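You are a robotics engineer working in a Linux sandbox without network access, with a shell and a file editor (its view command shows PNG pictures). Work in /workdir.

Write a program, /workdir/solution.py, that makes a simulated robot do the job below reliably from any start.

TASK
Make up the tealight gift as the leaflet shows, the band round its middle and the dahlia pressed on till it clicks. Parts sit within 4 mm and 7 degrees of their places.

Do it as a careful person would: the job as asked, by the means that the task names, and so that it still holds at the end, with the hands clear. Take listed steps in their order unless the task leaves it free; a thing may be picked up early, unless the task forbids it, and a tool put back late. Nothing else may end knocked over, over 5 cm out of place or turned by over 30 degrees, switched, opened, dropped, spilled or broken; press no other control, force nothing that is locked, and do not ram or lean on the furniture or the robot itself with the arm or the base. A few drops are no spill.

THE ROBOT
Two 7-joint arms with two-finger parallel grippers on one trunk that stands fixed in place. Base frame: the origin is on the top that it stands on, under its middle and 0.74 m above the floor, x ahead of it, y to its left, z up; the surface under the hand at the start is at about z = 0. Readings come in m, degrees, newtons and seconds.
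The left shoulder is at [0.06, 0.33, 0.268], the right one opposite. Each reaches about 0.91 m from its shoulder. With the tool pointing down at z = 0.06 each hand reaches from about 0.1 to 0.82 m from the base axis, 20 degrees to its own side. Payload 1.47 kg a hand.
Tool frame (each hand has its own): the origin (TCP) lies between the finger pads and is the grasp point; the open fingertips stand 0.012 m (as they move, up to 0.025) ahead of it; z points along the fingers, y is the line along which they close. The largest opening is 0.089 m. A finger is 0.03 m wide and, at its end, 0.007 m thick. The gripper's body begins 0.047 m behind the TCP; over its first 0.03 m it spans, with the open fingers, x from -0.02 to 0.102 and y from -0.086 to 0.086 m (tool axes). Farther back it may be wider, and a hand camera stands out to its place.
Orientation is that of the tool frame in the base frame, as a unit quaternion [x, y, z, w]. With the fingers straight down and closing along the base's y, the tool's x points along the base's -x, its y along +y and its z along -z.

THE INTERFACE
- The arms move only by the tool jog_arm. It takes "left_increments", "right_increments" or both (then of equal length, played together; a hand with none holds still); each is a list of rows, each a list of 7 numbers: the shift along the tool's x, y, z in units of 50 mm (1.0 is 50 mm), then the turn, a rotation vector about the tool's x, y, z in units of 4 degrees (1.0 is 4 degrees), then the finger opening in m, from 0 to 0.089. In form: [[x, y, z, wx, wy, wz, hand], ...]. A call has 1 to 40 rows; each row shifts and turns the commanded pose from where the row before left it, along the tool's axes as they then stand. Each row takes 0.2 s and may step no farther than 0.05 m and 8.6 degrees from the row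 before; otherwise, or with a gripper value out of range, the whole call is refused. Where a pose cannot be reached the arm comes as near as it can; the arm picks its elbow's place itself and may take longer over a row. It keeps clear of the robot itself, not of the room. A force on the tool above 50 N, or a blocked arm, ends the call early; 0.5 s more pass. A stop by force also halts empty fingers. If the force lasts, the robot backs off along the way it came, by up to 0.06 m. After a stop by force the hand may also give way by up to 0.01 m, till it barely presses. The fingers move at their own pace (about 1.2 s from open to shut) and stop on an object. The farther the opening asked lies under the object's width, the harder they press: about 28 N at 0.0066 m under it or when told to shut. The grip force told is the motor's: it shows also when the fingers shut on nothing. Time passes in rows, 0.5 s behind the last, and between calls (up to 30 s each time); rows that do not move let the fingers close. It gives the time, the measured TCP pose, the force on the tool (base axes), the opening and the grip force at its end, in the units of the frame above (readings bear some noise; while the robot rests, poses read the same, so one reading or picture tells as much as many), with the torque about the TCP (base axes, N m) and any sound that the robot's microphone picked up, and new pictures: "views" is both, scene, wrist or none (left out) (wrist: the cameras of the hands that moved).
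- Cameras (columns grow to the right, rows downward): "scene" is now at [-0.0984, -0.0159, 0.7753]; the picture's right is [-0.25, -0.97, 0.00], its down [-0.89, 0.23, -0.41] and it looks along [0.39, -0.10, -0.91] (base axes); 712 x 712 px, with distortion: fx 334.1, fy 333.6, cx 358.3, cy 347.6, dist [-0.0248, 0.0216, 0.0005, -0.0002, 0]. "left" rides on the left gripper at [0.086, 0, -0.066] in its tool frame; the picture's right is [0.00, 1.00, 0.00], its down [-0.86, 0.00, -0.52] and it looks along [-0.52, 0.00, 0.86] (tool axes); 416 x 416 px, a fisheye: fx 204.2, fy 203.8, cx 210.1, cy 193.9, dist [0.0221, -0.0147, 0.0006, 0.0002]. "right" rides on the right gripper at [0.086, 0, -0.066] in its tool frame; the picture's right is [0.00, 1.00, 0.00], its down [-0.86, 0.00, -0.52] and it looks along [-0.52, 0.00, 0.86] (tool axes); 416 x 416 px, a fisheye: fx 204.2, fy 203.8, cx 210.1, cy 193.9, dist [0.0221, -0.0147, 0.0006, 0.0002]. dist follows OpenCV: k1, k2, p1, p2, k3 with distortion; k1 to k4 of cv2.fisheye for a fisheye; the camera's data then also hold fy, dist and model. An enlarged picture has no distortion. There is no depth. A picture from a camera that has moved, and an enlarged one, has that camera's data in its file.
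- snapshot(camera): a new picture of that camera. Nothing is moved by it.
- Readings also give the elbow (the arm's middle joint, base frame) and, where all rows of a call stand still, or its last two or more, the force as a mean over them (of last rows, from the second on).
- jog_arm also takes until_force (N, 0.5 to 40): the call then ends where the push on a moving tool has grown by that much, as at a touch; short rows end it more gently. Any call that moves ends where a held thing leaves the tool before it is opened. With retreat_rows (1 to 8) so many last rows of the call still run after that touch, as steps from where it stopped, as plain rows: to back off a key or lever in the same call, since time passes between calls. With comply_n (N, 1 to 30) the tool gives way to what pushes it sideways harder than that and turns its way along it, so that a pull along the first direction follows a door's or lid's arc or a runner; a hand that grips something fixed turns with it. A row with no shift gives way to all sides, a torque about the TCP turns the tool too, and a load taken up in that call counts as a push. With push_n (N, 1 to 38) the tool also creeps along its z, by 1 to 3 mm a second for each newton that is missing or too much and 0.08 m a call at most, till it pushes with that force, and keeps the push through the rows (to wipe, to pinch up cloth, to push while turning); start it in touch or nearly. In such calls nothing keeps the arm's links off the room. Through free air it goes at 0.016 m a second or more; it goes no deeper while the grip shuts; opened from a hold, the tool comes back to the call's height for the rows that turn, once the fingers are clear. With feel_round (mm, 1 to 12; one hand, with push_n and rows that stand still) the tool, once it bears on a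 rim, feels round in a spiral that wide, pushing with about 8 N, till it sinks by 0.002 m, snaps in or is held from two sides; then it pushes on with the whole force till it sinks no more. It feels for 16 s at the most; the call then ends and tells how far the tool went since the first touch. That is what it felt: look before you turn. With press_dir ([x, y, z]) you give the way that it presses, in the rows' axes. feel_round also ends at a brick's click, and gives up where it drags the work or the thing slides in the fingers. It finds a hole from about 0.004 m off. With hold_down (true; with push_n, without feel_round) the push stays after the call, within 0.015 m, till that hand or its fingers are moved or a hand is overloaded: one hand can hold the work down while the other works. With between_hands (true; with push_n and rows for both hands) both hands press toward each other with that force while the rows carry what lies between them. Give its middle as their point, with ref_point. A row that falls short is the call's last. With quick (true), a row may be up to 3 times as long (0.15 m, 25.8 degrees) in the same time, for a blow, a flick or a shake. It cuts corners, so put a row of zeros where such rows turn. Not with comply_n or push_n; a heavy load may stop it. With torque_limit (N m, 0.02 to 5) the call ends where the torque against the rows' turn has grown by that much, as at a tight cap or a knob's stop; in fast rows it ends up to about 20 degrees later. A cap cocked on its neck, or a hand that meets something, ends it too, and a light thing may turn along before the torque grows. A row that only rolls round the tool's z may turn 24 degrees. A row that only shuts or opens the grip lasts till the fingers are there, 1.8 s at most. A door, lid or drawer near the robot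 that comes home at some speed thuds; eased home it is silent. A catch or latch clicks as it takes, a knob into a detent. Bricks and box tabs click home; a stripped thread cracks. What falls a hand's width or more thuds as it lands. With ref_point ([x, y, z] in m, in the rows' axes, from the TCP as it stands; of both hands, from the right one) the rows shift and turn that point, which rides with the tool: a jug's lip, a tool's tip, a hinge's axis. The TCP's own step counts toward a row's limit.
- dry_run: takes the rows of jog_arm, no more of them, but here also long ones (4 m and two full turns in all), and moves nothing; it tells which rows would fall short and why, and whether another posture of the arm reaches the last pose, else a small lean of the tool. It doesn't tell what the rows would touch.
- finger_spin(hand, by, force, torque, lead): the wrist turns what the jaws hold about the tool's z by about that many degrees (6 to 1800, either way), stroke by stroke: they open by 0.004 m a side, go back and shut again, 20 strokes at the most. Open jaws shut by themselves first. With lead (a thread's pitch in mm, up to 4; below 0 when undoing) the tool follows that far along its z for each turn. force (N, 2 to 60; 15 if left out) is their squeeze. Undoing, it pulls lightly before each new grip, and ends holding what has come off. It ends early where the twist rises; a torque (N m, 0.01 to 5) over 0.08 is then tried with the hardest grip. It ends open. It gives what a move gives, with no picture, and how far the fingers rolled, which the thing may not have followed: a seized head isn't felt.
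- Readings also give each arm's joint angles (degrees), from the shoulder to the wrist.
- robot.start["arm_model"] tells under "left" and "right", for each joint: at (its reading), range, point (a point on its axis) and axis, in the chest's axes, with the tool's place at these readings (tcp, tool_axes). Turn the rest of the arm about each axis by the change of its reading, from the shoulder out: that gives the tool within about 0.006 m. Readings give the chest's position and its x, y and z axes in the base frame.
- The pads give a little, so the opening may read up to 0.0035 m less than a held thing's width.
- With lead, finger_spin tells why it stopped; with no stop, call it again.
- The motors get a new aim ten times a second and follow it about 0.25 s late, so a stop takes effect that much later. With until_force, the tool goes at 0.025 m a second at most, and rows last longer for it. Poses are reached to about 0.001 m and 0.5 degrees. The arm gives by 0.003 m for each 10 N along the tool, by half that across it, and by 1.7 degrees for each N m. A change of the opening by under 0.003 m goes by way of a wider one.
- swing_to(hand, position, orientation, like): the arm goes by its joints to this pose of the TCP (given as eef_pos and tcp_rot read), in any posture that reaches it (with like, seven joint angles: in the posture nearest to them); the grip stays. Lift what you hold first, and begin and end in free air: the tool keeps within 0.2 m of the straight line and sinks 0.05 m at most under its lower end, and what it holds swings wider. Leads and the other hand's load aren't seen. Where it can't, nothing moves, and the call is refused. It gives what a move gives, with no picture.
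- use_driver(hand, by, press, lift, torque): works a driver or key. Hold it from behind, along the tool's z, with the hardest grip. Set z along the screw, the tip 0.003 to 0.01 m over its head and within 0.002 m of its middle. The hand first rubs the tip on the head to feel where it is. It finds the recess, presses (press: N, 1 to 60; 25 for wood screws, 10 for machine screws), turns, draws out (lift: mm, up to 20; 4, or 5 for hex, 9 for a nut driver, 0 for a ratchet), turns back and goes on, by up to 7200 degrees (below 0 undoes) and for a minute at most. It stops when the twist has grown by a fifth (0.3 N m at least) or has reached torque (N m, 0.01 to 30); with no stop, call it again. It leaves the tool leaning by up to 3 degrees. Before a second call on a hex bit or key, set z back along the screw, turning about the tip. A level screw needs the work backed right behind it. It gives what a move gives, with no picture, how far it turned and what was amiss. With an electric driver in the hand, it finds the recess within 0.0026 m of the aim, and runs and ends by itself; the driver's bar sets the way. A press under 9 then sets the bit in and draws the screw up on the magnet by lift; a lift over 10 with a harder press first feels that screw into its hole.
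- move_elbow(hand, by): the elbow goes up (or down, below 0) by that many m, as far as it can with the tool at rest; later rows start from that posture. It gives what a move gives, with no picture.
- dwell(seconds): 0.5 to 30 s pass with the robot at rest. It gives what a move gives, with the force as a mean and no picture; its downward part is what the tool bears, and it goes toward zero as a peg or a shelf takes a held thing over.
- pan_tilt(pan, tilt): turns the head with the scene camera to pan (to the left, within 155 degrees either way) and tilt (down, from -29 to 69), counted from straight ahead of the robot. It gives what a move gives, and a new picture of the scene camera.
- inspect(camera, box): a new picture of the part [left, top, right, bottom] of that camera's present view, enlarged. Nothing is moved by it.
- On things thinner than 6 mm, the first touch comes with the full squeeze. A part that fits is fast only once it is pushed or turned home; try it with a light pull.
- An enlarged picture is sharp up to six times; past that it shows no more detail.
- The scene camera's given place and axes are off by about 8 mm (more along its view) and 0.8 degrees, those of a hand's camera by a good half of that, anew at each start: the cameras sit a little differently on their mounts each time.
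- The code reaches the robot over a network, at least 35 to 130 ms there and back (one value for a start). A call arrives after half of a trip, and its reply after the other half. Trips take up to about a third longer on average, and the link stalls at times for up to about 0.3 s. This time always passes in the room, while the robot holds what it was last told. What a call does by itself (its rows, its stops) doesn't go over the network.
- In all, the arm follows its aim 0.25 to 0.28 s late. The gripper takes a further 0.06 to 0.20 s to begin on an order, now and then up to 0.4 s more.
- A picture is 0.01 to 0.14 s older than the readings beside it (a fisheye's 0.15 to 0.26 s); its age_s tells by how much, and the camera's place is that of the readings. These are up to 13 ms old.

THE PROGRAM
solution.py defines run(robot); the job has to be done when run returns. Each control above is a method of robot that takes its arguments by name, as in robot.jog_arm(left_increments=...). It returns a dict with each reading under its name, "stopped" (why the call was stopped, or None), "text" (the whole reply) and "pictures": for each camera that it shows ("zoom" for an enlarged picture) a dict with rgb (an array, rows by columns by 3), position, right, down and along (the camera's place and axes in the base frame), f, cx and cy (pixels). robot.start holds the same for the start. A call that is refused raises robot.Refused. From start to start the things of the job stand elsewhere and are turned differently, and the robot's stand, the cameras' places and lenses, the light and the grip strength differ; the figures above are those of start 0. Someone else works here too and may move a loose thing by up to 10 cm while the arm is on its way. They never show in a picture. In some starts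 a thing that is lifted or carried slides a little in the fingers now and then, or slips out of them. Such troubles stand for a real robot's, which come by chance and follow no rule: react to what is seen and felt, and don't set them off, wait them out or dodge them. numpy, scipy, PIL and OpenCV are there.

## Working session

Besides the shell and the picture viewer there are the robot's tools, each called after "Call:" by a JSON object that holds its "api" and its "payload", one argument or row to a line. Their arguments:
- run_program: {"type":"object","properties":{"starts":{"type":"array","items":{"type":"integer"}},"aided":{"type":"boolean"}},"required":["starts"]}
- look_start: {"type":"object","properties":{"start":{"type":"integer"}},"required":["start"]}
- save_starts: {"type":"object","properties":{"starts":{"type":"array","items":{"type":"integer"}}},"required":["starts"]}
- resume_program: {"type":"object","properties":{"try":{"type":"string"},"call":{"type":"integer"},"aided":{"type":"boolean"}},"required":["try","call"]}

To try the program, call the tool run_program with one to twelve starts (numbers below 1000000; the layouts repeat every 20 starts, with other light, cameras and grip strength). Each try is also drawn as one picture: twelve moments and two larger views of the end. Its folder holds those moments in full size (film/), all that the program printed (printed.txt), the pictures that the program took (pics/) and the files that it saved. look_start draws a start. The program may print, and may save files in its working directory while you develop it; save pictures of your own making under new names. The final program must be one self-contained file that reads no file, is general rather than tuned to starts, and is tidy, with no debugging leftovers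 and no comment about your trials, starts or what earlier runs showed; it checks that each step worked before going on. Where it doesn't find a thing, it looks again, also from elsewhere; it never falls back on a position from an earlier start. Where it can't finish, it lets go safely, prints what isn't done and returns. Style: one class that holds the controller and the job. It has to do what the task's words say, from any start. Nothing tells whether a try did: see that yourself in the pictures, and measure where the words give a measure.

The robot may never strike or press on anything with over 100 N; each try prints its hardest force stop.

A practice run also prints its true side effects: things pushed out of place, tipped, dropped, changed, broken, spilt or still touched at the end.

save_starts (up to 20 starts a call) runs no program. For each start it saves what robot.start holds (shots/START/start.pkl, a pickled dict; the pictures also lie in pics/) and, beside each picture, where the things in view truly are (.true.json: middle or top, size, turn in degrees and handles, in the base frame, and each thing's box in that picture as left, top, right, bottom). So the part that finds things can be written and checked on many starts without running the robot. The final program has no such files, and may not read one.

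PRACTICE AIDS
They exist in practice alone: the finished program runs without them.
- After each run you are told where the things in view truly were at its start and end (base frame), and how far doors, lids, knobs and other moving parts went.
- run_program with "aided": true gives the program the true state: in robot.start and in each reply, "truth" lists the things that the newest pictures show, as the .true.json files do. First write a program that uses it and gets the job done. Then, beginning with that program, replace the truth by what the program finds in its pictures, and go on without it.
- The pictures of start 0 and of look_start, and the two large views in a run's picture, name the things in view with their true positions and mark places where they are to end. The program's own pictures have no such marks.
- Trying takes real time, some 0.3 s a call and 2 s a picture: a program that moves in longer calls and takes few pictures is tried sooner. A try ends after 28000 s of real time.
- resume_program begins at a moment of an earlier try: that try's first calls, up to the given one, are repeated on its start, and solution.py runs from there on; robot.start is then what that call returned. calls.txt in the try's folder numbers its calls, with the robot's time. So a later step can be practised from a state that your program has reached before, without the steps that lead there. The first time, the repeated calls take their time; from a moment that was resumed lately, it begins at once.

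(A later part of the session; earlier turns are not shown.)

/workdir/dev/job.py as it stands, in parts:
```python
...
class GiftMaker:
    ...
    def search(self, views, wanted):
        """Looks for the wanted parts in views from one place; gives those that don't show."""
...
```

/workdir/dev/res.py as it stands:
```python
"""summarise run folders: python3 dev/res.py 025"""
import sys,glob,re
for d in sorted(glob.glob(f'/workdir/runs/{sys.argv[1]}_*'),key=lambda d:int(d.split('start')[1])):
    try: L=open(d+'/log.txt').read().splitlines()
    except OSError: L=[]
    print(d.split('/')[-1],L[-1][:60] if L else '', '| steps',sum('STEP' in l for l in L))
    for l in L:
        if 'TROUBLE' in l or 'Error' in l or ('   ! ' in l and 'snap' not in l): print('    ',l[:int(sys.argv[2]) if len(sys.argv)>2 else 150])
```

Call:
{"api": "run_program", "payload": {
  "starts": [21,26,35,38,24,37],
  "aided": true
}}

```text
start 21: the program ran to its end; ended at 485 s after 392 calls; force stops 0; side effects: none; picture: runs/036_start21/film.png
truly, at the start (base frame, m): slim card tray middle [0.21, -0.175, 0.018], turned 102.0 degrees; peach tealight middle [0.313, -0.233, 0.017], turned -46.0 degrees; ivory tealight middle [0.415, 0.143, 0.017], turned -4.0 degrees; ivory tealight middle [0.362, 0.226, 0.017], turned 55.0 degrees; peach tealight middle [0.419, 0.078, 0.017], turned -97.0 degrees; slim flowered lid middle [0.431, -0.046, 0.016], turned -44.0 degrees; ribbon band middle [0.311, -0.164, 0.023], turned 121.0 degrees; paper dahlia middle [0.392, -0.293, 0.016], turned -180.0 degrees; leaflet middle [0.633, -0.121, 0.133], turned -91.0 degrees; black project board middle [0.346, -0.133, 0.004], turned -91.0 degrees
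truly, at the end (base frame, m): slim card tray middle [0.3, -0.002, 0.02], turned 89.0 degrees; peach tealight middle [0.298, -0.062, 0.02], turned -48.0 degrees; ivory tealight middle [0.299, 0.017, 0.02], turned -5.0 degrees; ivory tealight middle [0.3, -0.022, 0.02], turned 54.0 degrees; peach tealight middle [0.301, 0.057, 0.02], turned -97.0 degrees; slim flowered lid middle [0.299, -0.002, 0.023], turned -91.0 degrees; ribbon band middle [0.3, -0.001, 0.023], turned 90.0 degrees; paper dahlia middle [0.3, -0.001, 0.042], turned 180.0 degrees
Trouble with the peach tealights: the fingers missed the peach.
The gift is made up.

start 26: the program ran to its end; ended at 494 s after 413 calls; force stops 0; side effects: none; picture: runs/036_start26/film.png
truly, at the start (base frame, m): slim card tray middle [0.461, -0.197, 0.018], turned -67.0 degrees; peach tealight middle [0.25, 0.095, 0.017], turned -134.0 degrees; ivory tealight middle [0.205, 0.208, 0.017], turned 20.0 degrees; ivory tealight middle [0.418, 0.241, 0.017], turned 125.0 degrees; peach tealight middle [0.271, 0.18, 0.017], turned -56.0 degrees; slim flowered lid middle [0.4, 0.028, 0.016], turned -79.0 degrees; ribbon band middle [0.244, 0.0, 0.023], turned 138.0 degrees; paper dahlia middle [0.325, -0.258, 0.016], turned 123.0 degrees; leaflet middle [0.634, 0.0, 0.133], turned -90.0 degrees; black project board middle [0.353, 0.011, 0.004], turned -89.0 degrees
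truly, at the end (base frame, m): slim card tray middle [0.314, -0.12, 0.02], turned -89.0 degrees; peach tealight middle [0.316, -0.18, 0.02], turned -133.0 degrees; ivory tealight middle [0.315, -0.139, 0.02], turned 20.0 degrees; ivory tealight middle [0.314, -0.098, 0.02], turned 125.0 degrees; peach tealight middle [0.313, -0.06, 0.02], turned -55.0 degrees; slim flowered lid middle [0.314, -0.12, 0.023], turned -89.0 degrees; ribbon band middle [0.314, -0.122, 0.023], turned 91.0 degrees; paper dahlia middle [0.314, -0.122, 0.042], turned 121.0 degrees
The gift is made up.

start 35: the program ran to its end; ended at 616 s after 501 calls; force stops 0; side effects: none; picture: runs/036_start35/film.png
truly, at the start (base frame, m): slim card tray middle [0.229, -0.258, 0.018], turned -51.0 degrees; peach tealight middle [0.34, 0.067, 0.017], turned 139.0 degrees; ivory tealight middle [0.367, 0.173, 0.017], turned -38.0 degrees; ivory tealight middle [0.288, 0.354, 0.017], turned -126.0 degrees; peach tealight middle [0.203, 0.138, 0.017], turned -180.0 degrees; slim flowered lid middle [0.379, -0.043, 0.016], turned 12.0 degrees; ribbon band middle [0.212, -0.058, 0.023], turned 29.0 degrees; paper dahlia middle [0.387, -0.315, 0.016], turned -38.0 degrees; black project board middle [0.361, 0.0, 0.004], turned -90.0 degrees; leaflet middle [0.634, 0.0, 0.133], turned -90.0 degrees
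truly, at the end (base frame, m): slim card tray middle [0.328, -0.082, 0.02], turned -89.0 degrees; peach tealight middle [0.328, -0.022, 0.02], turned 140.0 degrees; ivory tealight middle [0.328, -0.061, 0.02], turned -35.0 degrees; ivory tealight middle [0.328, -0.103, 0.02], turned -122.0 degrees; peach tealight middle [0.328, -0.142, 0.02], turned -180.0 degrees; slim flowered lid middle [0.328, -0.082, 0.023], turned 91.0 degrees; ribbon band middle [0.327, -0.083, 0.023], turned 90.0 degrees; paper dahlia middle [0.327, -0.083, 0.042], turned -30.0 degrees
Trouble with the tray: the lid slipped out of the fingers.
Trouble with the tray: the tray slipped out of the fingers.
Trouble with the ivory tealights: the ivory slipped out of the fingers.
Trouble with the band: the band slipped out of the fingers.
The gift is made up.

start 38: the program ran to its end; ended at 489 s after 402 calls; force stops 0; side effects: none; picture: runs/036_start38/film.png
truly, at the start (base frame, m): slim card tray middle [0.193, -0.28, 0.018], turned 101.0 degrees; peach tealight middle [0.193, 0.091, 0.017], turned -40.0 degrees; ivory tealight middle [0.237, 0.249, 0.017], turned -37.0 degrees; ivory tealight middle [0.433, 0.098, 0.017], turned -150.0 degrees; peach tealight middle [0.441, 0.193, 0.017], turned -12.0 degrees; slim flowered lid middle [0.219, -0.059, 0.016], turned -87.0 degrees; ribbon band middle [0.272, -0.297, 0.023], turned -153.0 degrees; paper dahlia middle [0.399, -0.058, 0.016], turned 104.0 degrees; black project board middle [0.347, -0.05, 0.004], turned -90.0 degrees; leaflet middle [0.634, -0.1, 0.133], turned -90.0 degrees
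truly, at the end (base frame, m): slim card tray middle [0.316, -0.001, 0.02], turned 89.0 degrees; peach tealight middle [0.317, 0.058, 0.02], turned -41.0 degrees; ivory tealight middle [0.316, -0.022, 0.02], turned -38.0 degrees; ivory tealight middle [0.315, 0.018, 0.02], turned -151.0 degrees; peach tealight middle [0.314, -0.061, 0.02], turned -13.0 degrees; slim flowered lid middle [0.316, -0.001, 0.023], turned -91.0 degrees; ribbon band middle [0.316, 0.0, 0.023], turned -90.0 degrees; paper dahlia middle [0.316, 0.0, 0.042], turned 90.0 degrees
The gift is made up.

start 24: the program ran to its end; ended at 524 s after 401 calls; force stops 0; side effects: none; picture: runs/036_start24/film.png
truly, at the start (base frame, m): slim card tray middle [0.301, -0.118, 0.018], turned -61.0 degrees; peach tealight middle [0.259, 0.256, 0.017], turned 45.0 degrees; ivory tealight middle [0.196, -0.008, 0.015], turned 38.0 degrees; ivory tealight middle [0.214, 0.122, 0.017], turned 17.0 degrees; peach tealight middle [0.385, 0.19, 0.017], turned 145.0 degrees; slim flowered lid middle [0.351, 0.049, 0.016], turned 36.0 degrees; ribbon band middle [0.492, -0.221, 0.023], turned 45.0 degrees; paper dahlia middle [0.19, -0.201, 0.011], turned 122.0 degrees; black project board middle [0.361, -0.1, 0.004], turned -90.0 degrees; leaflet middle [0.634, -0.1, 0.133], turned -90.0 degrees
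truly, at the end (base frame, m): slim card tray middle [0.301, 0.121, 0.02], turned -90.0 degrees; peach tealight middle [0.301, 0.181, 0.02], turned 45.0 degrees; ivory tealight middle [0.3, 0.143, 0.02], turned 35.0 degrees; ivory tealight middle [0.301, 0.103, 0.02], turned 17.0 degrees; peach tealight middle [0.301, 0.061, 0.02], turned 145.0 degrees; slim flowered lid middle [0.3, 0.121, 0.023], turned 90.0 degrees; ribbon band middle [0.301, 0.121, 0.023], turned 90.0 degrees; paper dahlia middle [0.301, 0.121, 0.042], turned 120.0 degrees
The gift is made up.

start 37: the program ran to its end; ended at 538 s after 430 calls; force stops 0; side effects: none; picture: runs/036_start37/film.png
truly, at the start (base frame, m): slim card tray middle [0.24, -0.198, 0.018], turned -113.0 degrees; peach tealight middle [0.385, 0.34, 0.017], turned 167.0 degrees; ivory tealight middle [0.207, -0.02, 0.017], turned -22.0 degrees; ivory tealight middle [0.318, 0.085, 0.017], turned 113.0 degrees; peach tealight middle [0.473, 0.135, 0.017], turned -52.0 degrees; slim flowered lid middle [0.452, -0.031, 0.016], turned 127.0 degrees; ribbon band middle [0.168, 0.089, 0.013], turned 165.0 degrees; paper dahlia middle [0.351, -0.217, 0.016], turned 16.0 degrees; leaflet middle [0.634, 0.0, 0.133], turned -90.0 degrees; black project board middle [0.361, 0.0, 0.004], turned -90.0 degrees
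truly, at the end (base frame, m): slim card tray middle [0.299, -0.058, 0.02], turned -90.0 degrees; peach tealight middle [0.299, -0.117, 0.02], turned 166.0 degrees; ivory tealight middle [0.299, -0.039, 0.02], turned -22.0 degrees; ivory tealight middle [0.299, -0.079, 0.02], turned 113.0 degrees; peach tealight middle [0.3, 0.002, 0.02], turned -52.0 degrees; slim flowered lid middle [0.299, -0.058, 0.023], turned 90.0 degrees; ribbon band middle [0.299, -0.058, 0.023], turned 90.0 degrees; paper dahlia middle [0.299, -0.058, 0.042], turned 30.0 degrees
The gift is made up.
```

```bash
cd /workdir; for s in 21 26 35 38 24 37; do grep "TRUTH" runs/036_start$s/log.txt | sed -e 's/  */ /g;s/TRUTH //' | python3 -c "
import sys,re
L=[(l.split()[2],re.search(r'\] (-?[\d.]+) \d lights (\[.*?\])',l).groups()) for l in sys.stdin]
print(' '.join(f'{a[:4]}{b[1]}'.replace(' ','') for a,b in L[2:]))"; done; python3 dev/res.py 036 130; grep -B8 -A3 "missed" runs/036_start21/log.txt | cut -c1-130
```

```text
add_[-61,19,59,225] add_[-61,-21,19,59] clos[-60,-20,19,59] clos[-60,-20,19,59] clos[-60,-20,19,59] hold[-60,-20,19,59] hold[-61,-21,19,59] thre[-61,-21,18,59] cent[-60,-20,19,59]
add_[-360,-60,19,61] add_[-60,-22,19,61] clos[-60,-22,19,61] clos[-60,-22,19,61] clos[-60,-22,19,61] hold[-60,-22,19,61] hold[-60,-22,19,61] thre[-60,-22,19,61] cent[-59,-21,19,61]
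add_[-433,-252,-61,61] add_[-433,-61,-21,61] add_[-61,-21,21,61] clos[-60,-21,21,61] clos[-60,-21,21,61] clos[-60,-21,21,61] hold[-60,-21,21,61] hold[-61,-21,21,61] thre[-61,-21,21,61] cent[-61,-21,20,60]
add_[-61,59,97,248] add_[-61,19,59,248] add_[-61,-21,19,59] clos[-60,-21,20,60] clos[-60,-21,20,60] clos[-60,-21,20,60] hold[-60,-21,20,60] hold[-61,-21,19,59] thre[-61,-21,19,59] cent[-60,-21,20,59]
add_[-60,18,60,129] add_[-60,18,60,161] add_[-60,-21,18,60] add_[-60,-21,18,60] clos[-60,-21,18,60] clos[-60,-21,18,60] clos[-60,-21,18,60] hold[-60,-21,18,60] hold[-60,-22,18,60] thre[-60,-22,18,60] cent[-60,-21,18,60]
add_[-144,-60,-19,60] add_[-60,-19,22,60] clos[-61,-20,21,59] clos[-61,-20,21,59] clos[-61,-20,21,59] hold[-61,-20,21,59] hold[-61,-20,21,59] thre[-61,-20,21,59] cent[-60,-19,22,60]
036_start21 [379 481s] STEP None | steps 20
     [129 158s] TROUBLE in grasp the fingers missed the peach
036_start24 [386 520s] STEP None | steps 22
036_start26 [400 490s] STEP None | steps 20
036_start35 [487 612s] STEP None | steps 25
     [64 85s]    ! jog_arm ['stopped in row 13 (right hand): the held thing left the tool; the commanded pose is now the measured one']
     [65 90s] TROUBLE in order the lid slipped out of the fingers
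     [110 140s]    ! jog_arm ['stopped in row 11 (left hand): the held thing left the tool; the commanded pose is now the measured one'
     [111 144s] TROUBLE in order the tray slipped out of the fingers
     [272 327s]    ! jog_arm ['stopped in row 16 (left hand): the held thing left the tool; the commanded pose is now the measured one'
     [273 332s] TROUBLE in order the ivory slipped out of the fingers
     [357 429s]    ! jog_arm ['stopped in row 11 (left hand): the held thing left the tool; the commanded pose is now the measured one'
     [358 433s] TROUBLE in order the band slipped out of the fingers
036_start37 [417 534s] STEP None | steps 22
036_start38 [388 486s] STEP None | steps 20
[112 138s]   look tray [-0.1  0.1 -0.1] 0.98
[112 138s]   look peach [-0.6 -0.1 -0. ] 1.0
[112 138s] TRUTH add_tealight tray [301.   2.  18.] 89.0 0 lights [-235, 59, 143, 225] [(' lid', [-46, -131, -2], 0), ('band', [-1
[112 138s] STEP the peach tealights
[112 138s]  plan peach 2 0.1s l c14 o56 lean0 off-0 j7 -24 -> [300.2 -58.   10. ] y89.3 t0.0
[119 146s]   pose peach 2 [ 312.9 -233.     8. ] y-0.0 t0.0 1.0 moved 3.3
[119 146s]  plan peach 2 0.0s l c5 o56 lean0 off-0 j7 -24 -> [300.2 -58.   10. ] y89.3 t0.0
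[120 146s]   look peach [-0.3  0.1 -0. ] 1.0
[129 158s] TROUBLE in grasp the fingers missed the peach
[135 162s]   found lid [432. -46.   8.] y134.0 t0.0 0.56
[135 162s]   found tray [304.   2.   8.] y90.0 t0.0 0.72
[135 162s]   found dahlia [ 394. -294.    8.] y0.0 t0.0 0.64
```

```bash
cd /workdir; grep -A14 "missed" runs/036_start21/log.txt | cut -c1-110 | grep -i "peach"; sed -n '/^11[8-9] /p;/^12[0-9] /p' runs/036_start21/trace.txt | cut -c1-120| sed -e 's/  */ /g'; sed -n '/^\[35[0-9] /p;/^\[3[6-9][0-9] /p' runs/036_start35/log.txt | grep -v "TRUTH\|found" | cut -c1-130 | sed -e 's/  */ /g' | head -30
```

```text
[129 158s] TROUBLE in grasp the fingers missed the peach
[135 162s]   found peach [ 236. -196.    8.] y0.0 t0.0 0.83
[135 162s] STEP the peach tealights
[135 162s]  plan peach 2 0.1s l c39 o56 lean0 off-0 j7 -19 -> [300.2 -58.   10. ] y89.3 t0.0
[141 172s]   pose peach 2 [ 232.6 -195.8    8. ] y-0.0 t0.0 1.0 moved 3.4
[141 172s]  plan peach 2 0.1s l c20 o56 lean0 off-0 j7 -18 -> [300.2 -58.   10. ] y89.3 t0.0
[144 175s]   look peach [-0.6 -0.2 -0. ] 1.0
[147 180s]  held peach gap 38.0 13.4N
121 jog_arm l 4 [ 314.8 -234.3 67.6] [89.8 0.1 -0.1] F [1.0, 0.1, 0.5] g 56.0 0.2 [ 63 39 3 89 -2 52 -23] 
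122 jog_arm l 1 [ 312.7 -234.3 67.2] [89.8 0.1 -0.1] F [0.3, 0.8, 0.1] g 56.0 0.1 [ 63 39 3 89 -3 52 -23] 
123 jog_arm l 1 [ 313.9 -232.4 67. ] [90.3 -0. 0.2] F [0.2, -0.5, 0.2] g 56.0 0.2 [ 63 39 3 90 -2 52 -22] 
124 jog_arm l 1 [ 313.8 -232.6 67. ] [90.3 0.1 0.1] F [-0.7, -0.3, 0.5] g 56.0 0.0 [ 63 39 3 90 -2 52 -22] 
125 jog_arm l 5 [ 312. -232.6 42.7] [89.8 0.1 0.1] F [-0.2, 0.0, -1.3] g 56.0 0.1 [ 63 41 3 90 -3 49 -23] 
126 jog_arm l 1 [ 313. -233.3 42.6] [89.8 0. 0.2] F [0.1, 0.6, -0.4] g 56.0 0.1 [ 63 41 3 90 -3 49 -23] 
127 jog_arm l 1 [ 313.1 -233.3 43.5] [89.8 0.2 -0. ] F [0.3, 1.0, -0.4] g 32.7 0.0 [ 63 41 3 90 -3 49 -23] 
128 jog_arm l 1 [ 313.1 -233.2 43.5] [89.8 0.2 -0. ] F [-0.9, -0.5, 0.0] g 56.2 0.0 [ 63 41 3 90 -3 49 -23] 
129 jog_arm l 5 [ 312.4 -231.9 103.3] [89.8 0.1 0.1] F [-0.4, 0.0, -0.6] g 56.2 0.0 [ 63 35 4 88 -3 56 -23] 
[351 422s] look band [-0.2 -0.2 -0. ] 1.0
[355 428s] held band gap 54.4 12.2N
[357 429s] ! jog_arm ['stopped in row 11 (left hand): the held thing left the tool; the commanded pose is now the measured one'
[358 433s] TROUBLE in order the band slipped out of the fingers
[365 439s] missing [] 1.7s
[365 439s] STEP the band
[365 439s] plan band 2 0.1s l c48 o73 lean0 off-0 j7 99 -> [327.3 454.5 -0. ] y-89.9 t0.0
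[372 450s] pose band 2 [232.2 31.8 8. ] y-140.3 t0.0 1.0 moved 3.8
[372 450s] plan band 2 0.1s l c36 o73 lean0 off-0 j7 100 -> [327.3 454.5 -0. ] y-89.9 t0.0
[373 450s] look band [-0. -0. -0.] 1.0
[376 456s] held band gap 54.5 12.6N
[380 464s] lowered True [ 0.1 1. -0. 0.2 -0.2 -0.1] z28.0
[382 467s] STEP the band
[382 467s] plan band 2 0.0s l c15 o73 lean0 off-0 j7 65 -> [327.3 454.5 -0. ] y-89.9 t0.0
[388 472s] pose band 2 [328.3 454.5 -0. ] y-90.1 t0.0 0.97 moved 0.1
[388 472s] STEP the band
[388 472s] plan box 0 0.0s r c13 o68 lean0 off-0 j7 -45
[397 483s] pose box 2 [329.6 -79.9 8. ] y90.5 t0.0 0.89 moved 3.0
[397 483s] plan box 0 0.0s r c55 o68 lean16 off-72 j7 123
```

```bash
cd /workdir; grep -h "pose dahlia" runs/03[06]*/log.txt runs/029*/log.txt | awk '{print $(NF-2), $0}' | grep -v " 8\. " | cut -c1-100 | sed -e 's/  */ /g'; grep -h -B3 "slipped\|left the tool" runs/02[5-9]*/log.txt runs/03[06]*/log.txt | grep "held \|left the tool\|slipped" | cut -c1-75 | sed -e 's/  */ /g' | grep -v "row 1 " | head -50
```

```text
0.62 [408 503s] pose dahlia 2 [301. 2.1 33.8] y-135.7 t0.0 0.62 moved 0.2
0.73 [398 496s] pose dahlia 2 [ 312.2 -121.9 33.8] y46.3 t0.0 0.73 moved 0.9
0.68 [384 493s] pose dahlia 2 [328.3 -77.4 33.8] y134.9 t0.0 0.68 moved 0.5
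0.7 [381 516s] pose dahlia 2 [ 368.6 -120.1 33.8] y105.5 t0.0 0.7 moved 0.6
0.78 [399 500s] pose dahlia 2 [315.7 0.5 33.8] y-135.9 t0.0 0.78 moved 0.6
0.69 [383 482s] pose dahlia 2 [300.3 61.5 33.8] y-134.8 t0.0 0.69 moved 0.8
0.68 [379 481s] pose dahlia 2 [300.6 -0.9 33.8] y-75.5 t0.0 0.68 moved 1.1
0.7 [329 444s] pose dahlia 2 [ 192.6 -201.3 4.4] y20.8 t26.1 0.7 moved 2.7
0.67 [386 520s] pose dahlia 2 [300.8 121.1 33.8] y45.4 t0.0 0.67 moved 0.4
0.74 [400 490s] pose dahlia 2 [ 314.2 -122. 33.8] y105.4 t0.0 0.74 moved 0.2
0.65 [487 612s] pose dahlia 2 [327.5 -82.5 33.8] y-134.9 t0.0 0.65 moved 0.3
0.72 [417 534s] pose dahlia 2 [298.9 -57.8 33.8] y-164.8 t0.0 0.72 moved 0.2
0.62 [388 486s] pose dahlia 2 [316.4 -0.3 33.8] y-104.7 t0.0 0.62 moved 0.8
0.68 [532 664s] pose dahlia 2 [ 355.1 -121.8 34.3] y74.7 t0.0 0.68 moved 0.8
0.75 [482 597s] pose dahlia 2 [328. -79.6 35.2] y105.4 t0.0 0.75 moved 1.9
[178 233s] held ivory gap 37.8 13.8N
[180 236s] TROUBLE in order the ivory slipped out of the fingers
[181 236s] ! jog_arm ['stopped in row 3 (left hand): the held thing left
[181 237s] TROUBLE in move_together stopped in row 3 (left hand): the held 
[301 378s] held band gap 54.2 15.9N
[303 380s] ! jog_arm ['stopped in row 30 (left hand): the held thing lef
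[303 386s] TROUBLE in order the band slipped out of the fingers
[1104 1564s] held lid gap 49.9 12.8N
[1105 1564s] ! jog_arm ['stopped in row 3 (left hand): the held thing le
[1105 1566s] TROUBLE in order the lid slipped out of the fingers
[1570 2229s] held lid gap 50.0 12.2N
[1571 2230s] TROUBLE in order the lid slipped out of the fingers
[199 246s] held ivory gap 37.5 11.3N
[201 247s] ! jog_arm ['stopped in row 11 (left hand): the held thing lef
[201 250s] TROUBLE in order the ivory slipped out of the fingers
[177 222s] held ivory gap 37.6 11.0N
[178 222s] ! jog_arm ['stopped in row 3 (left hand): the held thing left
[178 224s] TROUBLE in order the ivory slipped out of the fingers
[65 88s] held tray gap 45.3 7.9N
[66 90s] TROUBLE in order the tray slipped out of the fingers
[247 322s] held ivory gap 38.0 13.1N
[248 324s] TROUBLE in order the ivory slipped out of the fingers
[611 871s] held tray gap 45.2 8.2N
[613 872s] ! jog_arm ['stopped in row 8 (right hand): the held thing lef
[613 874s] TROUBLE in move_together stopped in row 8 (right hand): the held
[614 876s] TROUBLE in order the tray slipped out of the fingers
[671 983s] held tray gap 45.2 8.1N
[673 985s] ! jog_arm ['stopped in row 6 (right hand): the held thing lef
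[673 986s] TROUBLE in order the tray slipped out of the fingers
[746 1086s] held tray gap 45.4 7.8N
[748 1087s] ! jog_arm ['stopped in row 8 (left hand): the held thing lef
[748 1090s] TROUBLE in order the tray slipped out of the fingers
[1383 2054s] held tray gap 45.1 8.0N
[1385 2055s] ! jog_arm ['stopped in row 3 (left hand): the held thing le
[1385 2056s] TROUBLE in order the tray slipped out of the fingers
[62 84s] held lid gap 49.9 12.6N
[64 85s] ! jog_arm ['stopped in row 13 (right hand): the held thing left
[64 88s] TROUBLE in order the lid slipped out of the fingers
[222 263s] held lid gap 49.8 13.9N
[225 268s] TROUBLE in order the lid slipped out of the fingers
[62 84s] held lid gap 50.0 13.1N
[64 85s] ! jog_arm ['stopped in row 13 (right hand): the held thing left
[65 90s] TROUBLE in order the lid slipped out of the fingers
[108 138s] held tray gap 45.2 9.0N
[110 140s] ! jog_arm ['stopped in row 11 (left hand): the held thing lef
[111 144s] TROUBLE in order the tray slipped out of the fingers
[270 326s] held ivory gap 37.4 11.7N
[272 327s] ! jog_arm ['stopped in row 16 (left hand): the held thing lef
[273 332s] TROUBLE in order the ivory slipped out of the fingers
[355 428s] held band gap 54.4 12.2N
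```

```bash
cd /workdir; ls; ls dev; cat dev/build.sh; wc -l dev/geom.py dev/parts.py dev/body.py dev/job.py dev/tail.py
```

```text
__pycache__
dev
pics
runs
shots
solution.py
start0
base.py
base2.py
body.py
build.sh
ed.py
exp.py
fx14.pkl
geom.py
job.py
lib.py
mont.py
parts.py
res.py
run1.py
run2.py
run3.py
run4.py
run5.py
run6.py
run7.py
run8.py
run9.py
sim.py
t_band.py
t_band2.py
t_box.py
t_cal2.py
t_cal3.py
t_cal4.py
t_col.py
t_dah.py
t_dah2.py
t_dim.py
t_dry.py
t_dry2.py
t_dry3.py
t_dry4.py
t_end.py
t_face.py
t_grid.py
t_in.py
t_lay.py
t_lays.py
t_loc.py
t_log.py
t_meas.py
t_show.py
t_sur.py
t_tray.py
tail.py
vis0.py
vis1.py
x_creep.py
x_dry.py
x_grip.py
x_slide.py
#!/bin/sh
cd /workdir; { cat dev/geom.py; echo; echo; cat dev/parts.py dev/body.py dev/job.py; [ "$1" = final ] || cat dev/tail.py; } > solution.py; python3 -m py_compile solution.py && wc -l solution.py; python3 -m pyflakes solution.py 2>/dev/null | head
  344 dev/geom.py
  211 dev/parts.py
  114 dev/body.py
  830 dev/job.py
   79 dev/tail.py
 1578 total
```

```bash
cd /workdir; sed -n 1,420p dev/job.py
```

```text
# ---------------------------------------------------------------- the controller and the job

SLOTS = (('peach', 60), ('peach', -60), ('ivory', 20), ('ivory', -20))
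TRAY_FLOOR, LID_SEAT, BAND_TOP = 2.0, 4.5, 25.8
OVERHANG = 37
# A box that slides without this push on its lid (N) rattles, and the tealights creep out of their places.
STEADYING = 2
LEANS = (0, 10, -10, 20, -20, 35, 50)
WORK_ZONE = block(95, 50, 40)


def sits_at(part, goal, tolerance=3.0):
    """Whether a part was measured to lie at a pose, in any of its symmetric turns."""
    if not part.sure:
        return False
    T, points = inv(goal) @ part.T, part.kind.body.points
    askew = 0.6 * abs(wrap(heading(T), 180)) if part.kind.period == 180 else 0
    return max(distance(goal, part.T), askew) < tolerance and abs(apply(T, points) - points)[:, 2].max() < 3 * MM


def either_way(T):
    return [T, T @ HALF_TURN]


def facing(T, direction):
    """T or its half turn, whichever points more like the other pose."""
    return T if T[:3, 0] @ direction[:3, 0] > 0 else T @ HALF_TURN


class GiftMaker:
    """Keeps a model of the table and works from it; a step that goes wrong raises RuntimeError and is redone."""

    def __init__(self, robot):
        self.robot, self.reading, self.moving = robot, robot.start, False
        self.hands = [SimpleNamespace(name=name, side=side, aim=None, opening=80.0, mount=np.eye(4), part=None,
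                                      grip=None, source=None) for name, side in (('left', 1), ('right', -1))]
        self.parts = [self.new_part(name) for name in 'lid tray dahlia band peach peach ivory ivory'.split()]
        self.board = self.bench = self.reserved = self.scene_error = self.attempt = None
        self.clicked = False

    # ------------------------------------------------------------ the model of the table

    @staticmethod
    def new_part(name, T=None):
        return SimpleNamespace(identity=object(), name=name, kind=KINDS[name], T=T, sure=False, roll=0, failed=[])

    def part(self, name):
        """The part of that name, which has to have been seen."""
        part = next((p for p in self.parts if p.name == name), None)
        if part and part.T is None:
            raise RuntimeError(f'the {name} is nowhere to be seen')
        return part

    def others(self, *skip):
        return [p for p in self.parts if p.T is not None and p not in skip]

    def neighbours(self, part, within):
        """The parts that come that near to one, the nearest first."""
        gaps = [(gap(p.kind.body, p.T, part.kind.body, part.T), p) for p in self.others(part)
                if distance(p.T, part.T) < 175 + within]
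        return [p for between, p in sorted(gaps, key=lambda item: item[0]) if between < within]

    def riders(self, base):
        """The loose parts that move along with the tray or the box."""
        if base.T is None or base.name not in ('tray', 'box'):
            return []
        names, size = (('peach', 'ivory'), (75, 12, 6)) if base.name == 'tray' else (('band',), (96, 8, 6))
        return [p for p in self.others(*(hand.part for hand in self.hands))
                if p.name in names and (abs(difference(base.T, p.T)[:3]) < size).all()]

    def note(self, part, T):
        """Records that a part has moved, with what rides on it."""
        for rider in self.riders(part):
            rider.T = T @ inv(part.T) @ rider.T
        part.T = T

    def room(self, model, T, *skip):
        """The gap between a placed shape and the parts or furniture around it."""
        return min([gap(model, T, p.kind.body, p.T) for p in self.others(*skip) if distance(p.T, T) < 260]
                   + [gap(model, T, TRUNK, np.eye(4)), gap(model, T, BACKDROP, self.board)])

    def hand_room(self, hand, T, narrow, wide, *skip):
        """The gap around a hand at a pose; below 0 also where it is out of reach or meets the board or table."""
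        model = hand_shape(round(narrow), round(wide))
        if strain(hand, T) == np.inf or not self.above_floor(model, T, 0.7):
            return -1
        return min([self.room(model, T, *skip)] + [gap(model, T, hand_shape(50, 50), self.tool(other))
                                                   for other in self.hands if other is not hand and other.part])

    def above_floor(self, model, T, margin):
        low = bottom(model, T)
        return low > 8 + margin or (low > margin and gap(model, T, BOARD, self.board) > margin)

    def lies_well(self, part):
        """Whether a part lies upright and level on the board, so that it can be gripped exactly."""
        d = difference(self.board, part.T)
        return not part.roll and tilt(part.T) < 2 and (abs(d[:3]) < (155, 385, 2.5)).all()

    # ------------------------------------------------------------ moving the arms

    def tool(self, hand):
        T = pose(self.reading[hand.name + '_eef_pos'])
        T[:3, :3] = Rotation.from_quat(self.reading[hand.name + '_tcp_rot']).as_matrix()
        return T

    def finger_gap(self, hand):
        return self.reading[hand.name + '_finger_gap'] / MM

    def order(self, control, **arguments):
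        """Runs a control of the robot, listens, and checks that the hands still hold their parts."""
        self.reading = getattr(self.robot, control)(**arguments)
        self.moving = control != 'dwell'
        if any(hand.part and hand.part.name == 'dahlia' for hand in self.hands):
            self.clicked |= any(line.startswith('heard') and ('snap' in line or 'click' in line)
                                for line in self.reading['text'].splitlines())
        for hand in self.hands:
            if hand.part:
                self.note(hand.part, self.tool(hand) @ hand.grip)
        for hand in self.hands:
            if hand.part and self.finger_gap(hand) < hand.opening + 1.2:
                part, hand.part = hand.part, None
                self.set_fingers(hand, part.kind.width + 9)
                raise RuntimeError(f'the {part.name} slipped out of the fingers')

    def move_together(self, goals, step=30.0, turn=8.0, touch=None, press=None):
        """Moves hands straight to their goals, or till they meet a force of touch N; tells whether they did.

        With press, the hand keeps pressing down with that force on the way.
        """
        starts = [self.tool(hand) if hand.aim is None else hand.aim for hand, _ in goals]
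        n = max(path_length(hand, start, T, step, turn) for start, (hand, T) in zip(starts, goals))
        rows = {}
        for start, (hand, T) in zip(starts, goals):
            path, hand.aim = straight_path(hand, start, T, n), None
            rows[hand.name + '_increments'] = [
                (difference(a, b) / [50, 50, 50, 4, 4, 4]).round(5).tolist() + [float(hand.opening * MM)]
                for a, b in zip(path, path[1:])]
        guard = {'until_force': touch} if touch else {}
        if press:
            guard.update(push_n=press, press_dir=(-starts[0][2, :3]).tolist())
        for k in range(0, n, 40):
            self.order('jog_arm', **{key: value[k:k + 40] for key, value in rows.items()}, **guard)
            stopped = self.reading['stopped']
            if stopped and touch and 'as was asked' in stopped:
                return True
            if stopped:
                raise RuntimeError(stopped)
        for start, (hand, T) in zip(starts, goals):
            miss = difference(T, self.tool(hand))
            if np.linalg.norm(miss[:3]) > 8 or np.linalg.norm(miss[3:]) > 3:
                raise RuntimeError(f'the {hand.name} hand fell short of its goal')
            # Part of the miss is chance; the rest, more of it after a long way, shows where the arm really aims.
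            share = min(1, 0.4 + np.linalg.norm(T[:3, 3] - start[:3, 3]) / 0.15)
            hand.aim = None if press else T @ motion(share * np.append(miss[:3] * MM, np.radians(miss[3:])))
        return False

    def move(self, hand, T, **how):
        return self.move_together([(hand, T)], **how)

    def settle(self, hand, T, tolerance=0.45):
        """Moves a hand till its reading agrees with the pose."""
        for _ in range(8):
            if (abs(difference(T, self.tool(hand))) < tolerance * np.array([1, 1, 1.5, 0.8, 0.8, 0.6])).all():
                break
            self.move(hand, T, step=12)

    def set_fingers(self, hand, opening):
        hand.opening = opening
        self.order('jog_arm', **{hand.name + '_increments': [[0, 0, 0, 0, 0, 0, float(opening * MM)]]})

    def swing(self, hand, T):
        """Moves an arm by its joints; tells whether the robot found a way."""
        hand.aim = None
        try:
            self.order('swing_to', hand=hand.name, position=T[:3, 3].tolist(), like=posture(hand, T),
                       orientation=Rotation.from_matrix(T[:3, :3]).as_quat().tolist())
        except self.robot.Refused:
            return False
        if self.reading['stopped']:
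            raise RuntimeError(self.reading['stopped'])
        return True

    def gate(self, hand, T):
        """The pose in free air, over T or else nearer to the middle of the table, by which a hand comes and goes."""
        high = at_least(160, T)
        inward = np.array([0.36 - T[0, 3], -T[1, 3], 0])
        gates = [pose(share * inward) @ high for share in (0, 0.15, 0.3, 0.5)]
        return next((U for U in gates if self.board is None or self.hand_room(hand, U, 40, 75) > 8), high)

    def go(self, hand, T):
        """Takes an empty hand through free air to a pose."""
        def is_clear(path, margin):
            return self.board is None or all(self.hand_room(hand, U, 40, 75) > margin for U in path[1:-1])

        here = self.tool(hand)
        if path_length(hand, here, T, 160, 25) > 1 or not is_clear(straight_path(hand, here, T, 6), 5):
            if here[2, 3] < 0.12 or (here[2, 3] < 0.15 and hand.aim is not None):
                self.move(hand, self.gate(hand, here))
            gate = self.gate(hand, T)
            for x, y, z in (gate[:3, 3], (0.33, np.clip(T[1, 3], -0.15, 0.15), 0.32), (0.36, 0.25 * hand.side, 0.32)):
                way = [self.tool(hand), pose((x, y, z) - gate[:3, 3]) @ gate, gate][:2 + (z != gate[2, 3])]
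                if all(is_clear(swing_path(hand, a, b), 8) for a, b in zip(way, way[1:])) and all(
                        self.swing(hand, stop) for stop in way[1:]):
                    break
            else:
                raise RuntimeError(f'the {hand.name} hand has no clear way')
        if np.linalg.norm(difference(self.tool(hand), T)) > 3:
            self.move(hand, T)

    def park(self, hand):
        """Takes a hand up and aside, from where its camera overlooks that side of the table."""
        self.go(hand, pose((0.30, 0.43 * hand.side, 0.45), 180) @ DOWN)

    def travel(self, hand, T):
        """Takes a hand to a pose after the other one, if idle, has made way."""
        for other in self.hands:
            if other is not hand and not other.part:
                self.park(other)
        self.go(hand, T)

    # ------------------------------------------------------------ looking

    def zoom(self, camera, uv, size):
        """An enlarged picture of the square that holds these pixels."""
        uv = np.clip(uv, 0, size - 1)
        half = np.clip(np.ptp(uv, axis=0).max() / 2 + 3, 35, size // 2 - 1)
        centre = np.clip((uv.min(0) + uv.max(0)) / 2, half, size - 1 - half)
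        box = [int(value) for value in (*(centre - half), *(centre + half))]
        return self.robot.inspect(camera=camera, box=box)['pictures']['zoom']

    def photo(self, hand, points):
        """An enlarged view of these points from a hand at rest."""
        if self.moving:
            self.order('dwell', seconds=0.5)
        tool, lens = self.tool(hand), self.robot.start['pictures'][hand.name]
        q = apply(inv(tool @ MOUNT), points)
        r = np.hypot(q[:, :1], q[:, 1:2]) + 1e-9
        picture = self.zoom(hand.name, q[:, :2] / r * np.arctan2(r, q[:, 2:]) * lens['f'] + [lens['cx'], lens['cy']],
                            len(lens['rgb']))
        T = camera_pose(picture)
        T[:3, 3] = tool[:3, 3] - T[:3, :3] @ inv(MOUNT)[:3, 3]
        fingers = [planes_of(apply(self.tool(h), solid * MM)) for h in self.hands
                   for solid in finger_solids(self.finger_gap(h) - 1, self.finger_gap(h) + 1)]
        return make_view(picture, T @ hand.mount, fingers)

    def photo_of(self, hand, part, margin):
        points = part.kind.body.points
        return self.photo(hand, apply(part.T, points + np.sign(points.round(6)) * [margin * MM, margin * MM, 0]))

    def showing(self, view, part):
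        """The view, with the parts that may hide this one."""
        hiding = [solid for p in self.neighbours(part, 25) for solid in solids_at(p.kind.body, p.T)]
        return SimpleNamespace(**{**vars(view), 'blockers': view.blockers + hiding})

    def scene_views(self, error):
        head = self.robot.pan_tilt(pan=0, tilt=62)['pictures']['scene']
        whole = make_view(head, camera_pose(head))
        pictures = [self.zoom('scene', project(whole, corners((0.06, 0.58), (y - 0.22, y + 0.22), (0,))),
                              len(head['rgb'])) for y in (0.38, 0, -0.38)]
        return [make_view(picture, error @ camera_pose(picture)) for picture in pictures]

    def overview(self, hand):
        y = self.tool(hand)[1, 3] * 0.85
        return self.photo(hand, corners((0.08, 0.54), (y - 0.22, y + 0.22), (0,)))

    def calibrate(self, hand):
        """Finds how a hand's camera sits on its mount, from views of the board's grid."""
        for y in (40, 130, -40):
            pairs = []
            for yaw, lean in ((10, 30), (40, -10), (110, 15), (170, 35), (200, -5)):
                T = pose(yaw=yaw * hand.side) @ DOWN @ pose(pitch=lean)
                T[:3, 3] = (0.33, y * MM * hand.side, BOARD_TOP) - apply(T @ MOUNT, [0, 0, 0.19])
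                if pairs:
                    self.move(hand, T)
                else:
                    hand.mount = np.eye(4)
                    self.travel(hand, T)
                view = self.photo(hand, apply(T @ MOUNT, corners((-0.6, 0.6), (-0.6, 0.5), (1,))))
                pairs.append((view.T, *pose_over_grid(view)))
            pairs = [(told, seen) for told, seen, marks in pairs if marks > 60]
            if len(pairs) >= 4:
                hand.mount, misfit = mount_error(pairs)
                if np.median(abs(misfit).max(1)) < 0.7:
                    return
        raise RuntimeError(f"the {hand.name} camera can't be checked against the board's grid")

    def get_bearings(self):
        """Finds the board, and corrects all three cameras."""
        for hand in self.hands:
            self.park(hand)
        seen, quality = find_board(self.scene_views(np.eye(4)))
        if quality < 0.3:
            raise RuntimeError('the board is nowhere to be seen')
        self.board = level(seen, BOARD_TOP)
        views = []
        for hand in self.hands:
            self.calibrate(hand)
            self.park(hand)
            views.append(self.overview(hand))
        board, quality = fit(views, BOARD, self.board, [30, 30, 0, 0, 0, 2], reach=8, tolerance=1.2)
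        if quality < 0.4:
            raise RuntimeError("the board's edges don't show clearly")
        self.board, self.scene_error = board, board @ inv(seen)

    def search(self, views, wanted):
        """Looks for the wanted parts in views from one place; gives those that don't show."""
        evidence = colour_evidence(table_map(views, self.board))
        for name in [part.name for part in wanted]:
            taken = near(self.board @ shift(x=480), 300, 270)
            for other in self.others(*wanted):
                if evidence[other.name] is evidence[name]:
                    taken |= near(other.T, 26, 26)
            T, score = find_part(name, evidence, views[0].T[:3, 3], taken)
            if score < 0.42:
                continue
            part = min((p for p in wanted if p.name == name), key=lambda p: 1e3 if p.T is None else distance(p.T, T))
            wanted = [p for p in wanted if p is not part]
            if part.T is None:
                part.T = T
            elif not part.sure or distance(part.T, T) > 10:
                for moved in [part] + self.riders(part):
                    moved.sure = False
                self.note(part, facing(T, part.T))
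        return wanted

    def survey(self):
        """Finds all parts, first with the head's camera, then from other places with those of the hands."""
        for hand in self.hands:
            self.park(hand)
        settled = [p for base in self.others() for p in self.riders(base) if p.sure]
        settled += [p for lid in self.others() if lid.name == 'lid' for p in self.neighbours(lid, -0.5) if p.sure]
        missing = self.search(self.scene_views(self.scene_error), [p for p in self.parts if p not in settled])
        for lookout, hand in itertools.product((None, 0.13), self.hands):
            if missing:
                if lookout:
                    self.travel(hand, pose((0.33, lookout * hand.side, 0.36), 180) @ DOWN)
                missing = self.search([self.overview(hand)], missing)

    def locate(self, part, plan):
        """Measures a part from two or three places around the planned grasp."""
        hand, hover = plan.hand, shift(z=60) @ plan.start @ plan.grasp
        axes = pose(yaw=heading(hover @ DOWN))
        around = [axes @ shift(x, y, 55) @ inv(axes) @ hover
                  for x, y in ((70, 0), (40, 70), (40, -70), (0, 80), (0, -80), (-40, 0))]
        around = [T for T in around if self.hand_room(hand, T, 40, 75) > 10]
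        hand.opening, photos, part.sure, self.attempt = plan.opening, [], False, plan
        places = around[:1] + [hover] + around[1:2]
        for place in places:
            self.travel(hand, place)
            photos.append(self.photo_of(hand, part, 28))
            views = [self.showing(photo, part) for photo in photos]
            if len(views) > 1 or not around:
                T, quality = find_pose(views, part.kind, part.T, self.board)
                if quality > (0.38 if place is places[-1] else 0.55):
                    part.T, part.sure = T, True
                    part.roll = band_roll(views, T) if part.name == 'band' else 0
                    for rider in self.riders(part):
                        self.look_again(photos[-1], rider)
                    return
        raise RuntimeError(f'the {part.name} is not where it was')

    def look_again(self, view, part, doubt=6):
        """Corrects the place of a part that lies about where it was; tells whether it showed there."""
        T, quality = max((measure([self.showing(view, part)], part.kind, [(part.T, 0)], d) for d in (1.5, doubt)),
                         key=lambda found: found[1])
        part.sure = quality > 0.38
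        if part.sure:
            self.note(part, T)
            for hand in self.hands:
                if hand.part is part:
                    hand.grip = inv(self.tool(hand)) @ T
        return part.sure

    def confirm(self, hand, part):
        if not self.look_again(self.photo_of(hand, part, 14), part):
            raise RuntimeError(f'the {part.name} is not where it was')

    def check_grip(self, hand):
        """Measures how the held part sits in the fingers now."""
        part, view = hand.part, self.photo_of(hand, hand.part, 10)
        tool = self.tool(hand)
        T, quality = fit([view], part.kind.outline, part.T, [5, 0.7, 5, 0, 6, 0.5], tool[:3, :3])
        if quality < 0.35 or np.linalg.norm(difference(part.T, T)[:3]) > 7:
            raise RuntimeError(f'the {part.name} has shifted in the fingers')
        hand.grip, part.T = inv(tool) @ T, T

    # ------------------------------------------------------------ planning

    def route(self, hand, part, start, grip, goal):
        """The ends of the lowest clear, level way for a part held by grip from start to above goal; or None."""
        body, width, riders = part.kind.body, part.kind.width, self.riders(part)
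        for lift in (24, 32, 42, 56):
            height = max(bottom(body, goal), 8) + lift - min(12, max(0, bottom(body, goal) - 12))
            a, b = (shift(z=height - bottom(body, T)) @ T @ inv(grip) for T in (start, goal))
            if all(self.room(body, T @ grip, part, *riders) > 3.5 and self.hand_room(hand, T, width, width, part) > 3.5
                   for T in straight_path(hand, a, b, path_length(hand, a, b, 18, 12))):
                return a, b
        return None

    def plan(self, part, goals=(), hands=None, leans=LEANS, turns=None, offsets=None, heights=None, ignore=()):
        """The easiest clear way to grip a part and take it to one of the goals (none: only to grip it); or None."""
        width, riders, heights = part.kind.width, self.riders(part), heights or part.kind.heights
        ignore = [*ignore, *(p for p in self.neighbours(part, -0.5) if p.kind.width < width)]
        starts = [part.T @ pose(yaw=turn) for turn in turns or range(0, 360, part.kind.period)]
        grasps = [(hand, grasp_pose(width, height, offset, lean), 1.5 * abs(lean) + 0.3 * abs(offset)
                   + 15 * (height - heights[0]) + 0.03 * distance(self.tool(hand), part.T))
                  for hand, lean, offset, height in itertools.product(
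                      hands or self.hands, leans, offsets or part.kind.offsets, heights)]
        queue = []
        for g, (hand, grasp, price) in enumerate(grasps):
            ends = [(e, strain(hand, goal @ grasp) + 0.03 * distance(goal, part.T), wrist_angle(hand, goal @ grasp),
                     azimuth(hand, goal)) for e, goal in enumerate(goals)]
            for s, start in enumerate(starts):
                T = start @ grasp
                cost = price + max(strain(hand, T), strain(hand, at_least(160, T))) + sum(
                    np.interp(np.linalg.norm(difference(T, U)), [0, 60], [80, 15]) for h, U in part.failed if h is hand)
                wrist, bearing = wrist_angle(hand, T), azimuth(hand, start)
                queue += [(cost + more + 0.15 * abs(hand.side * (w - wrist) + b - bearing), 0, g, s, e)
```

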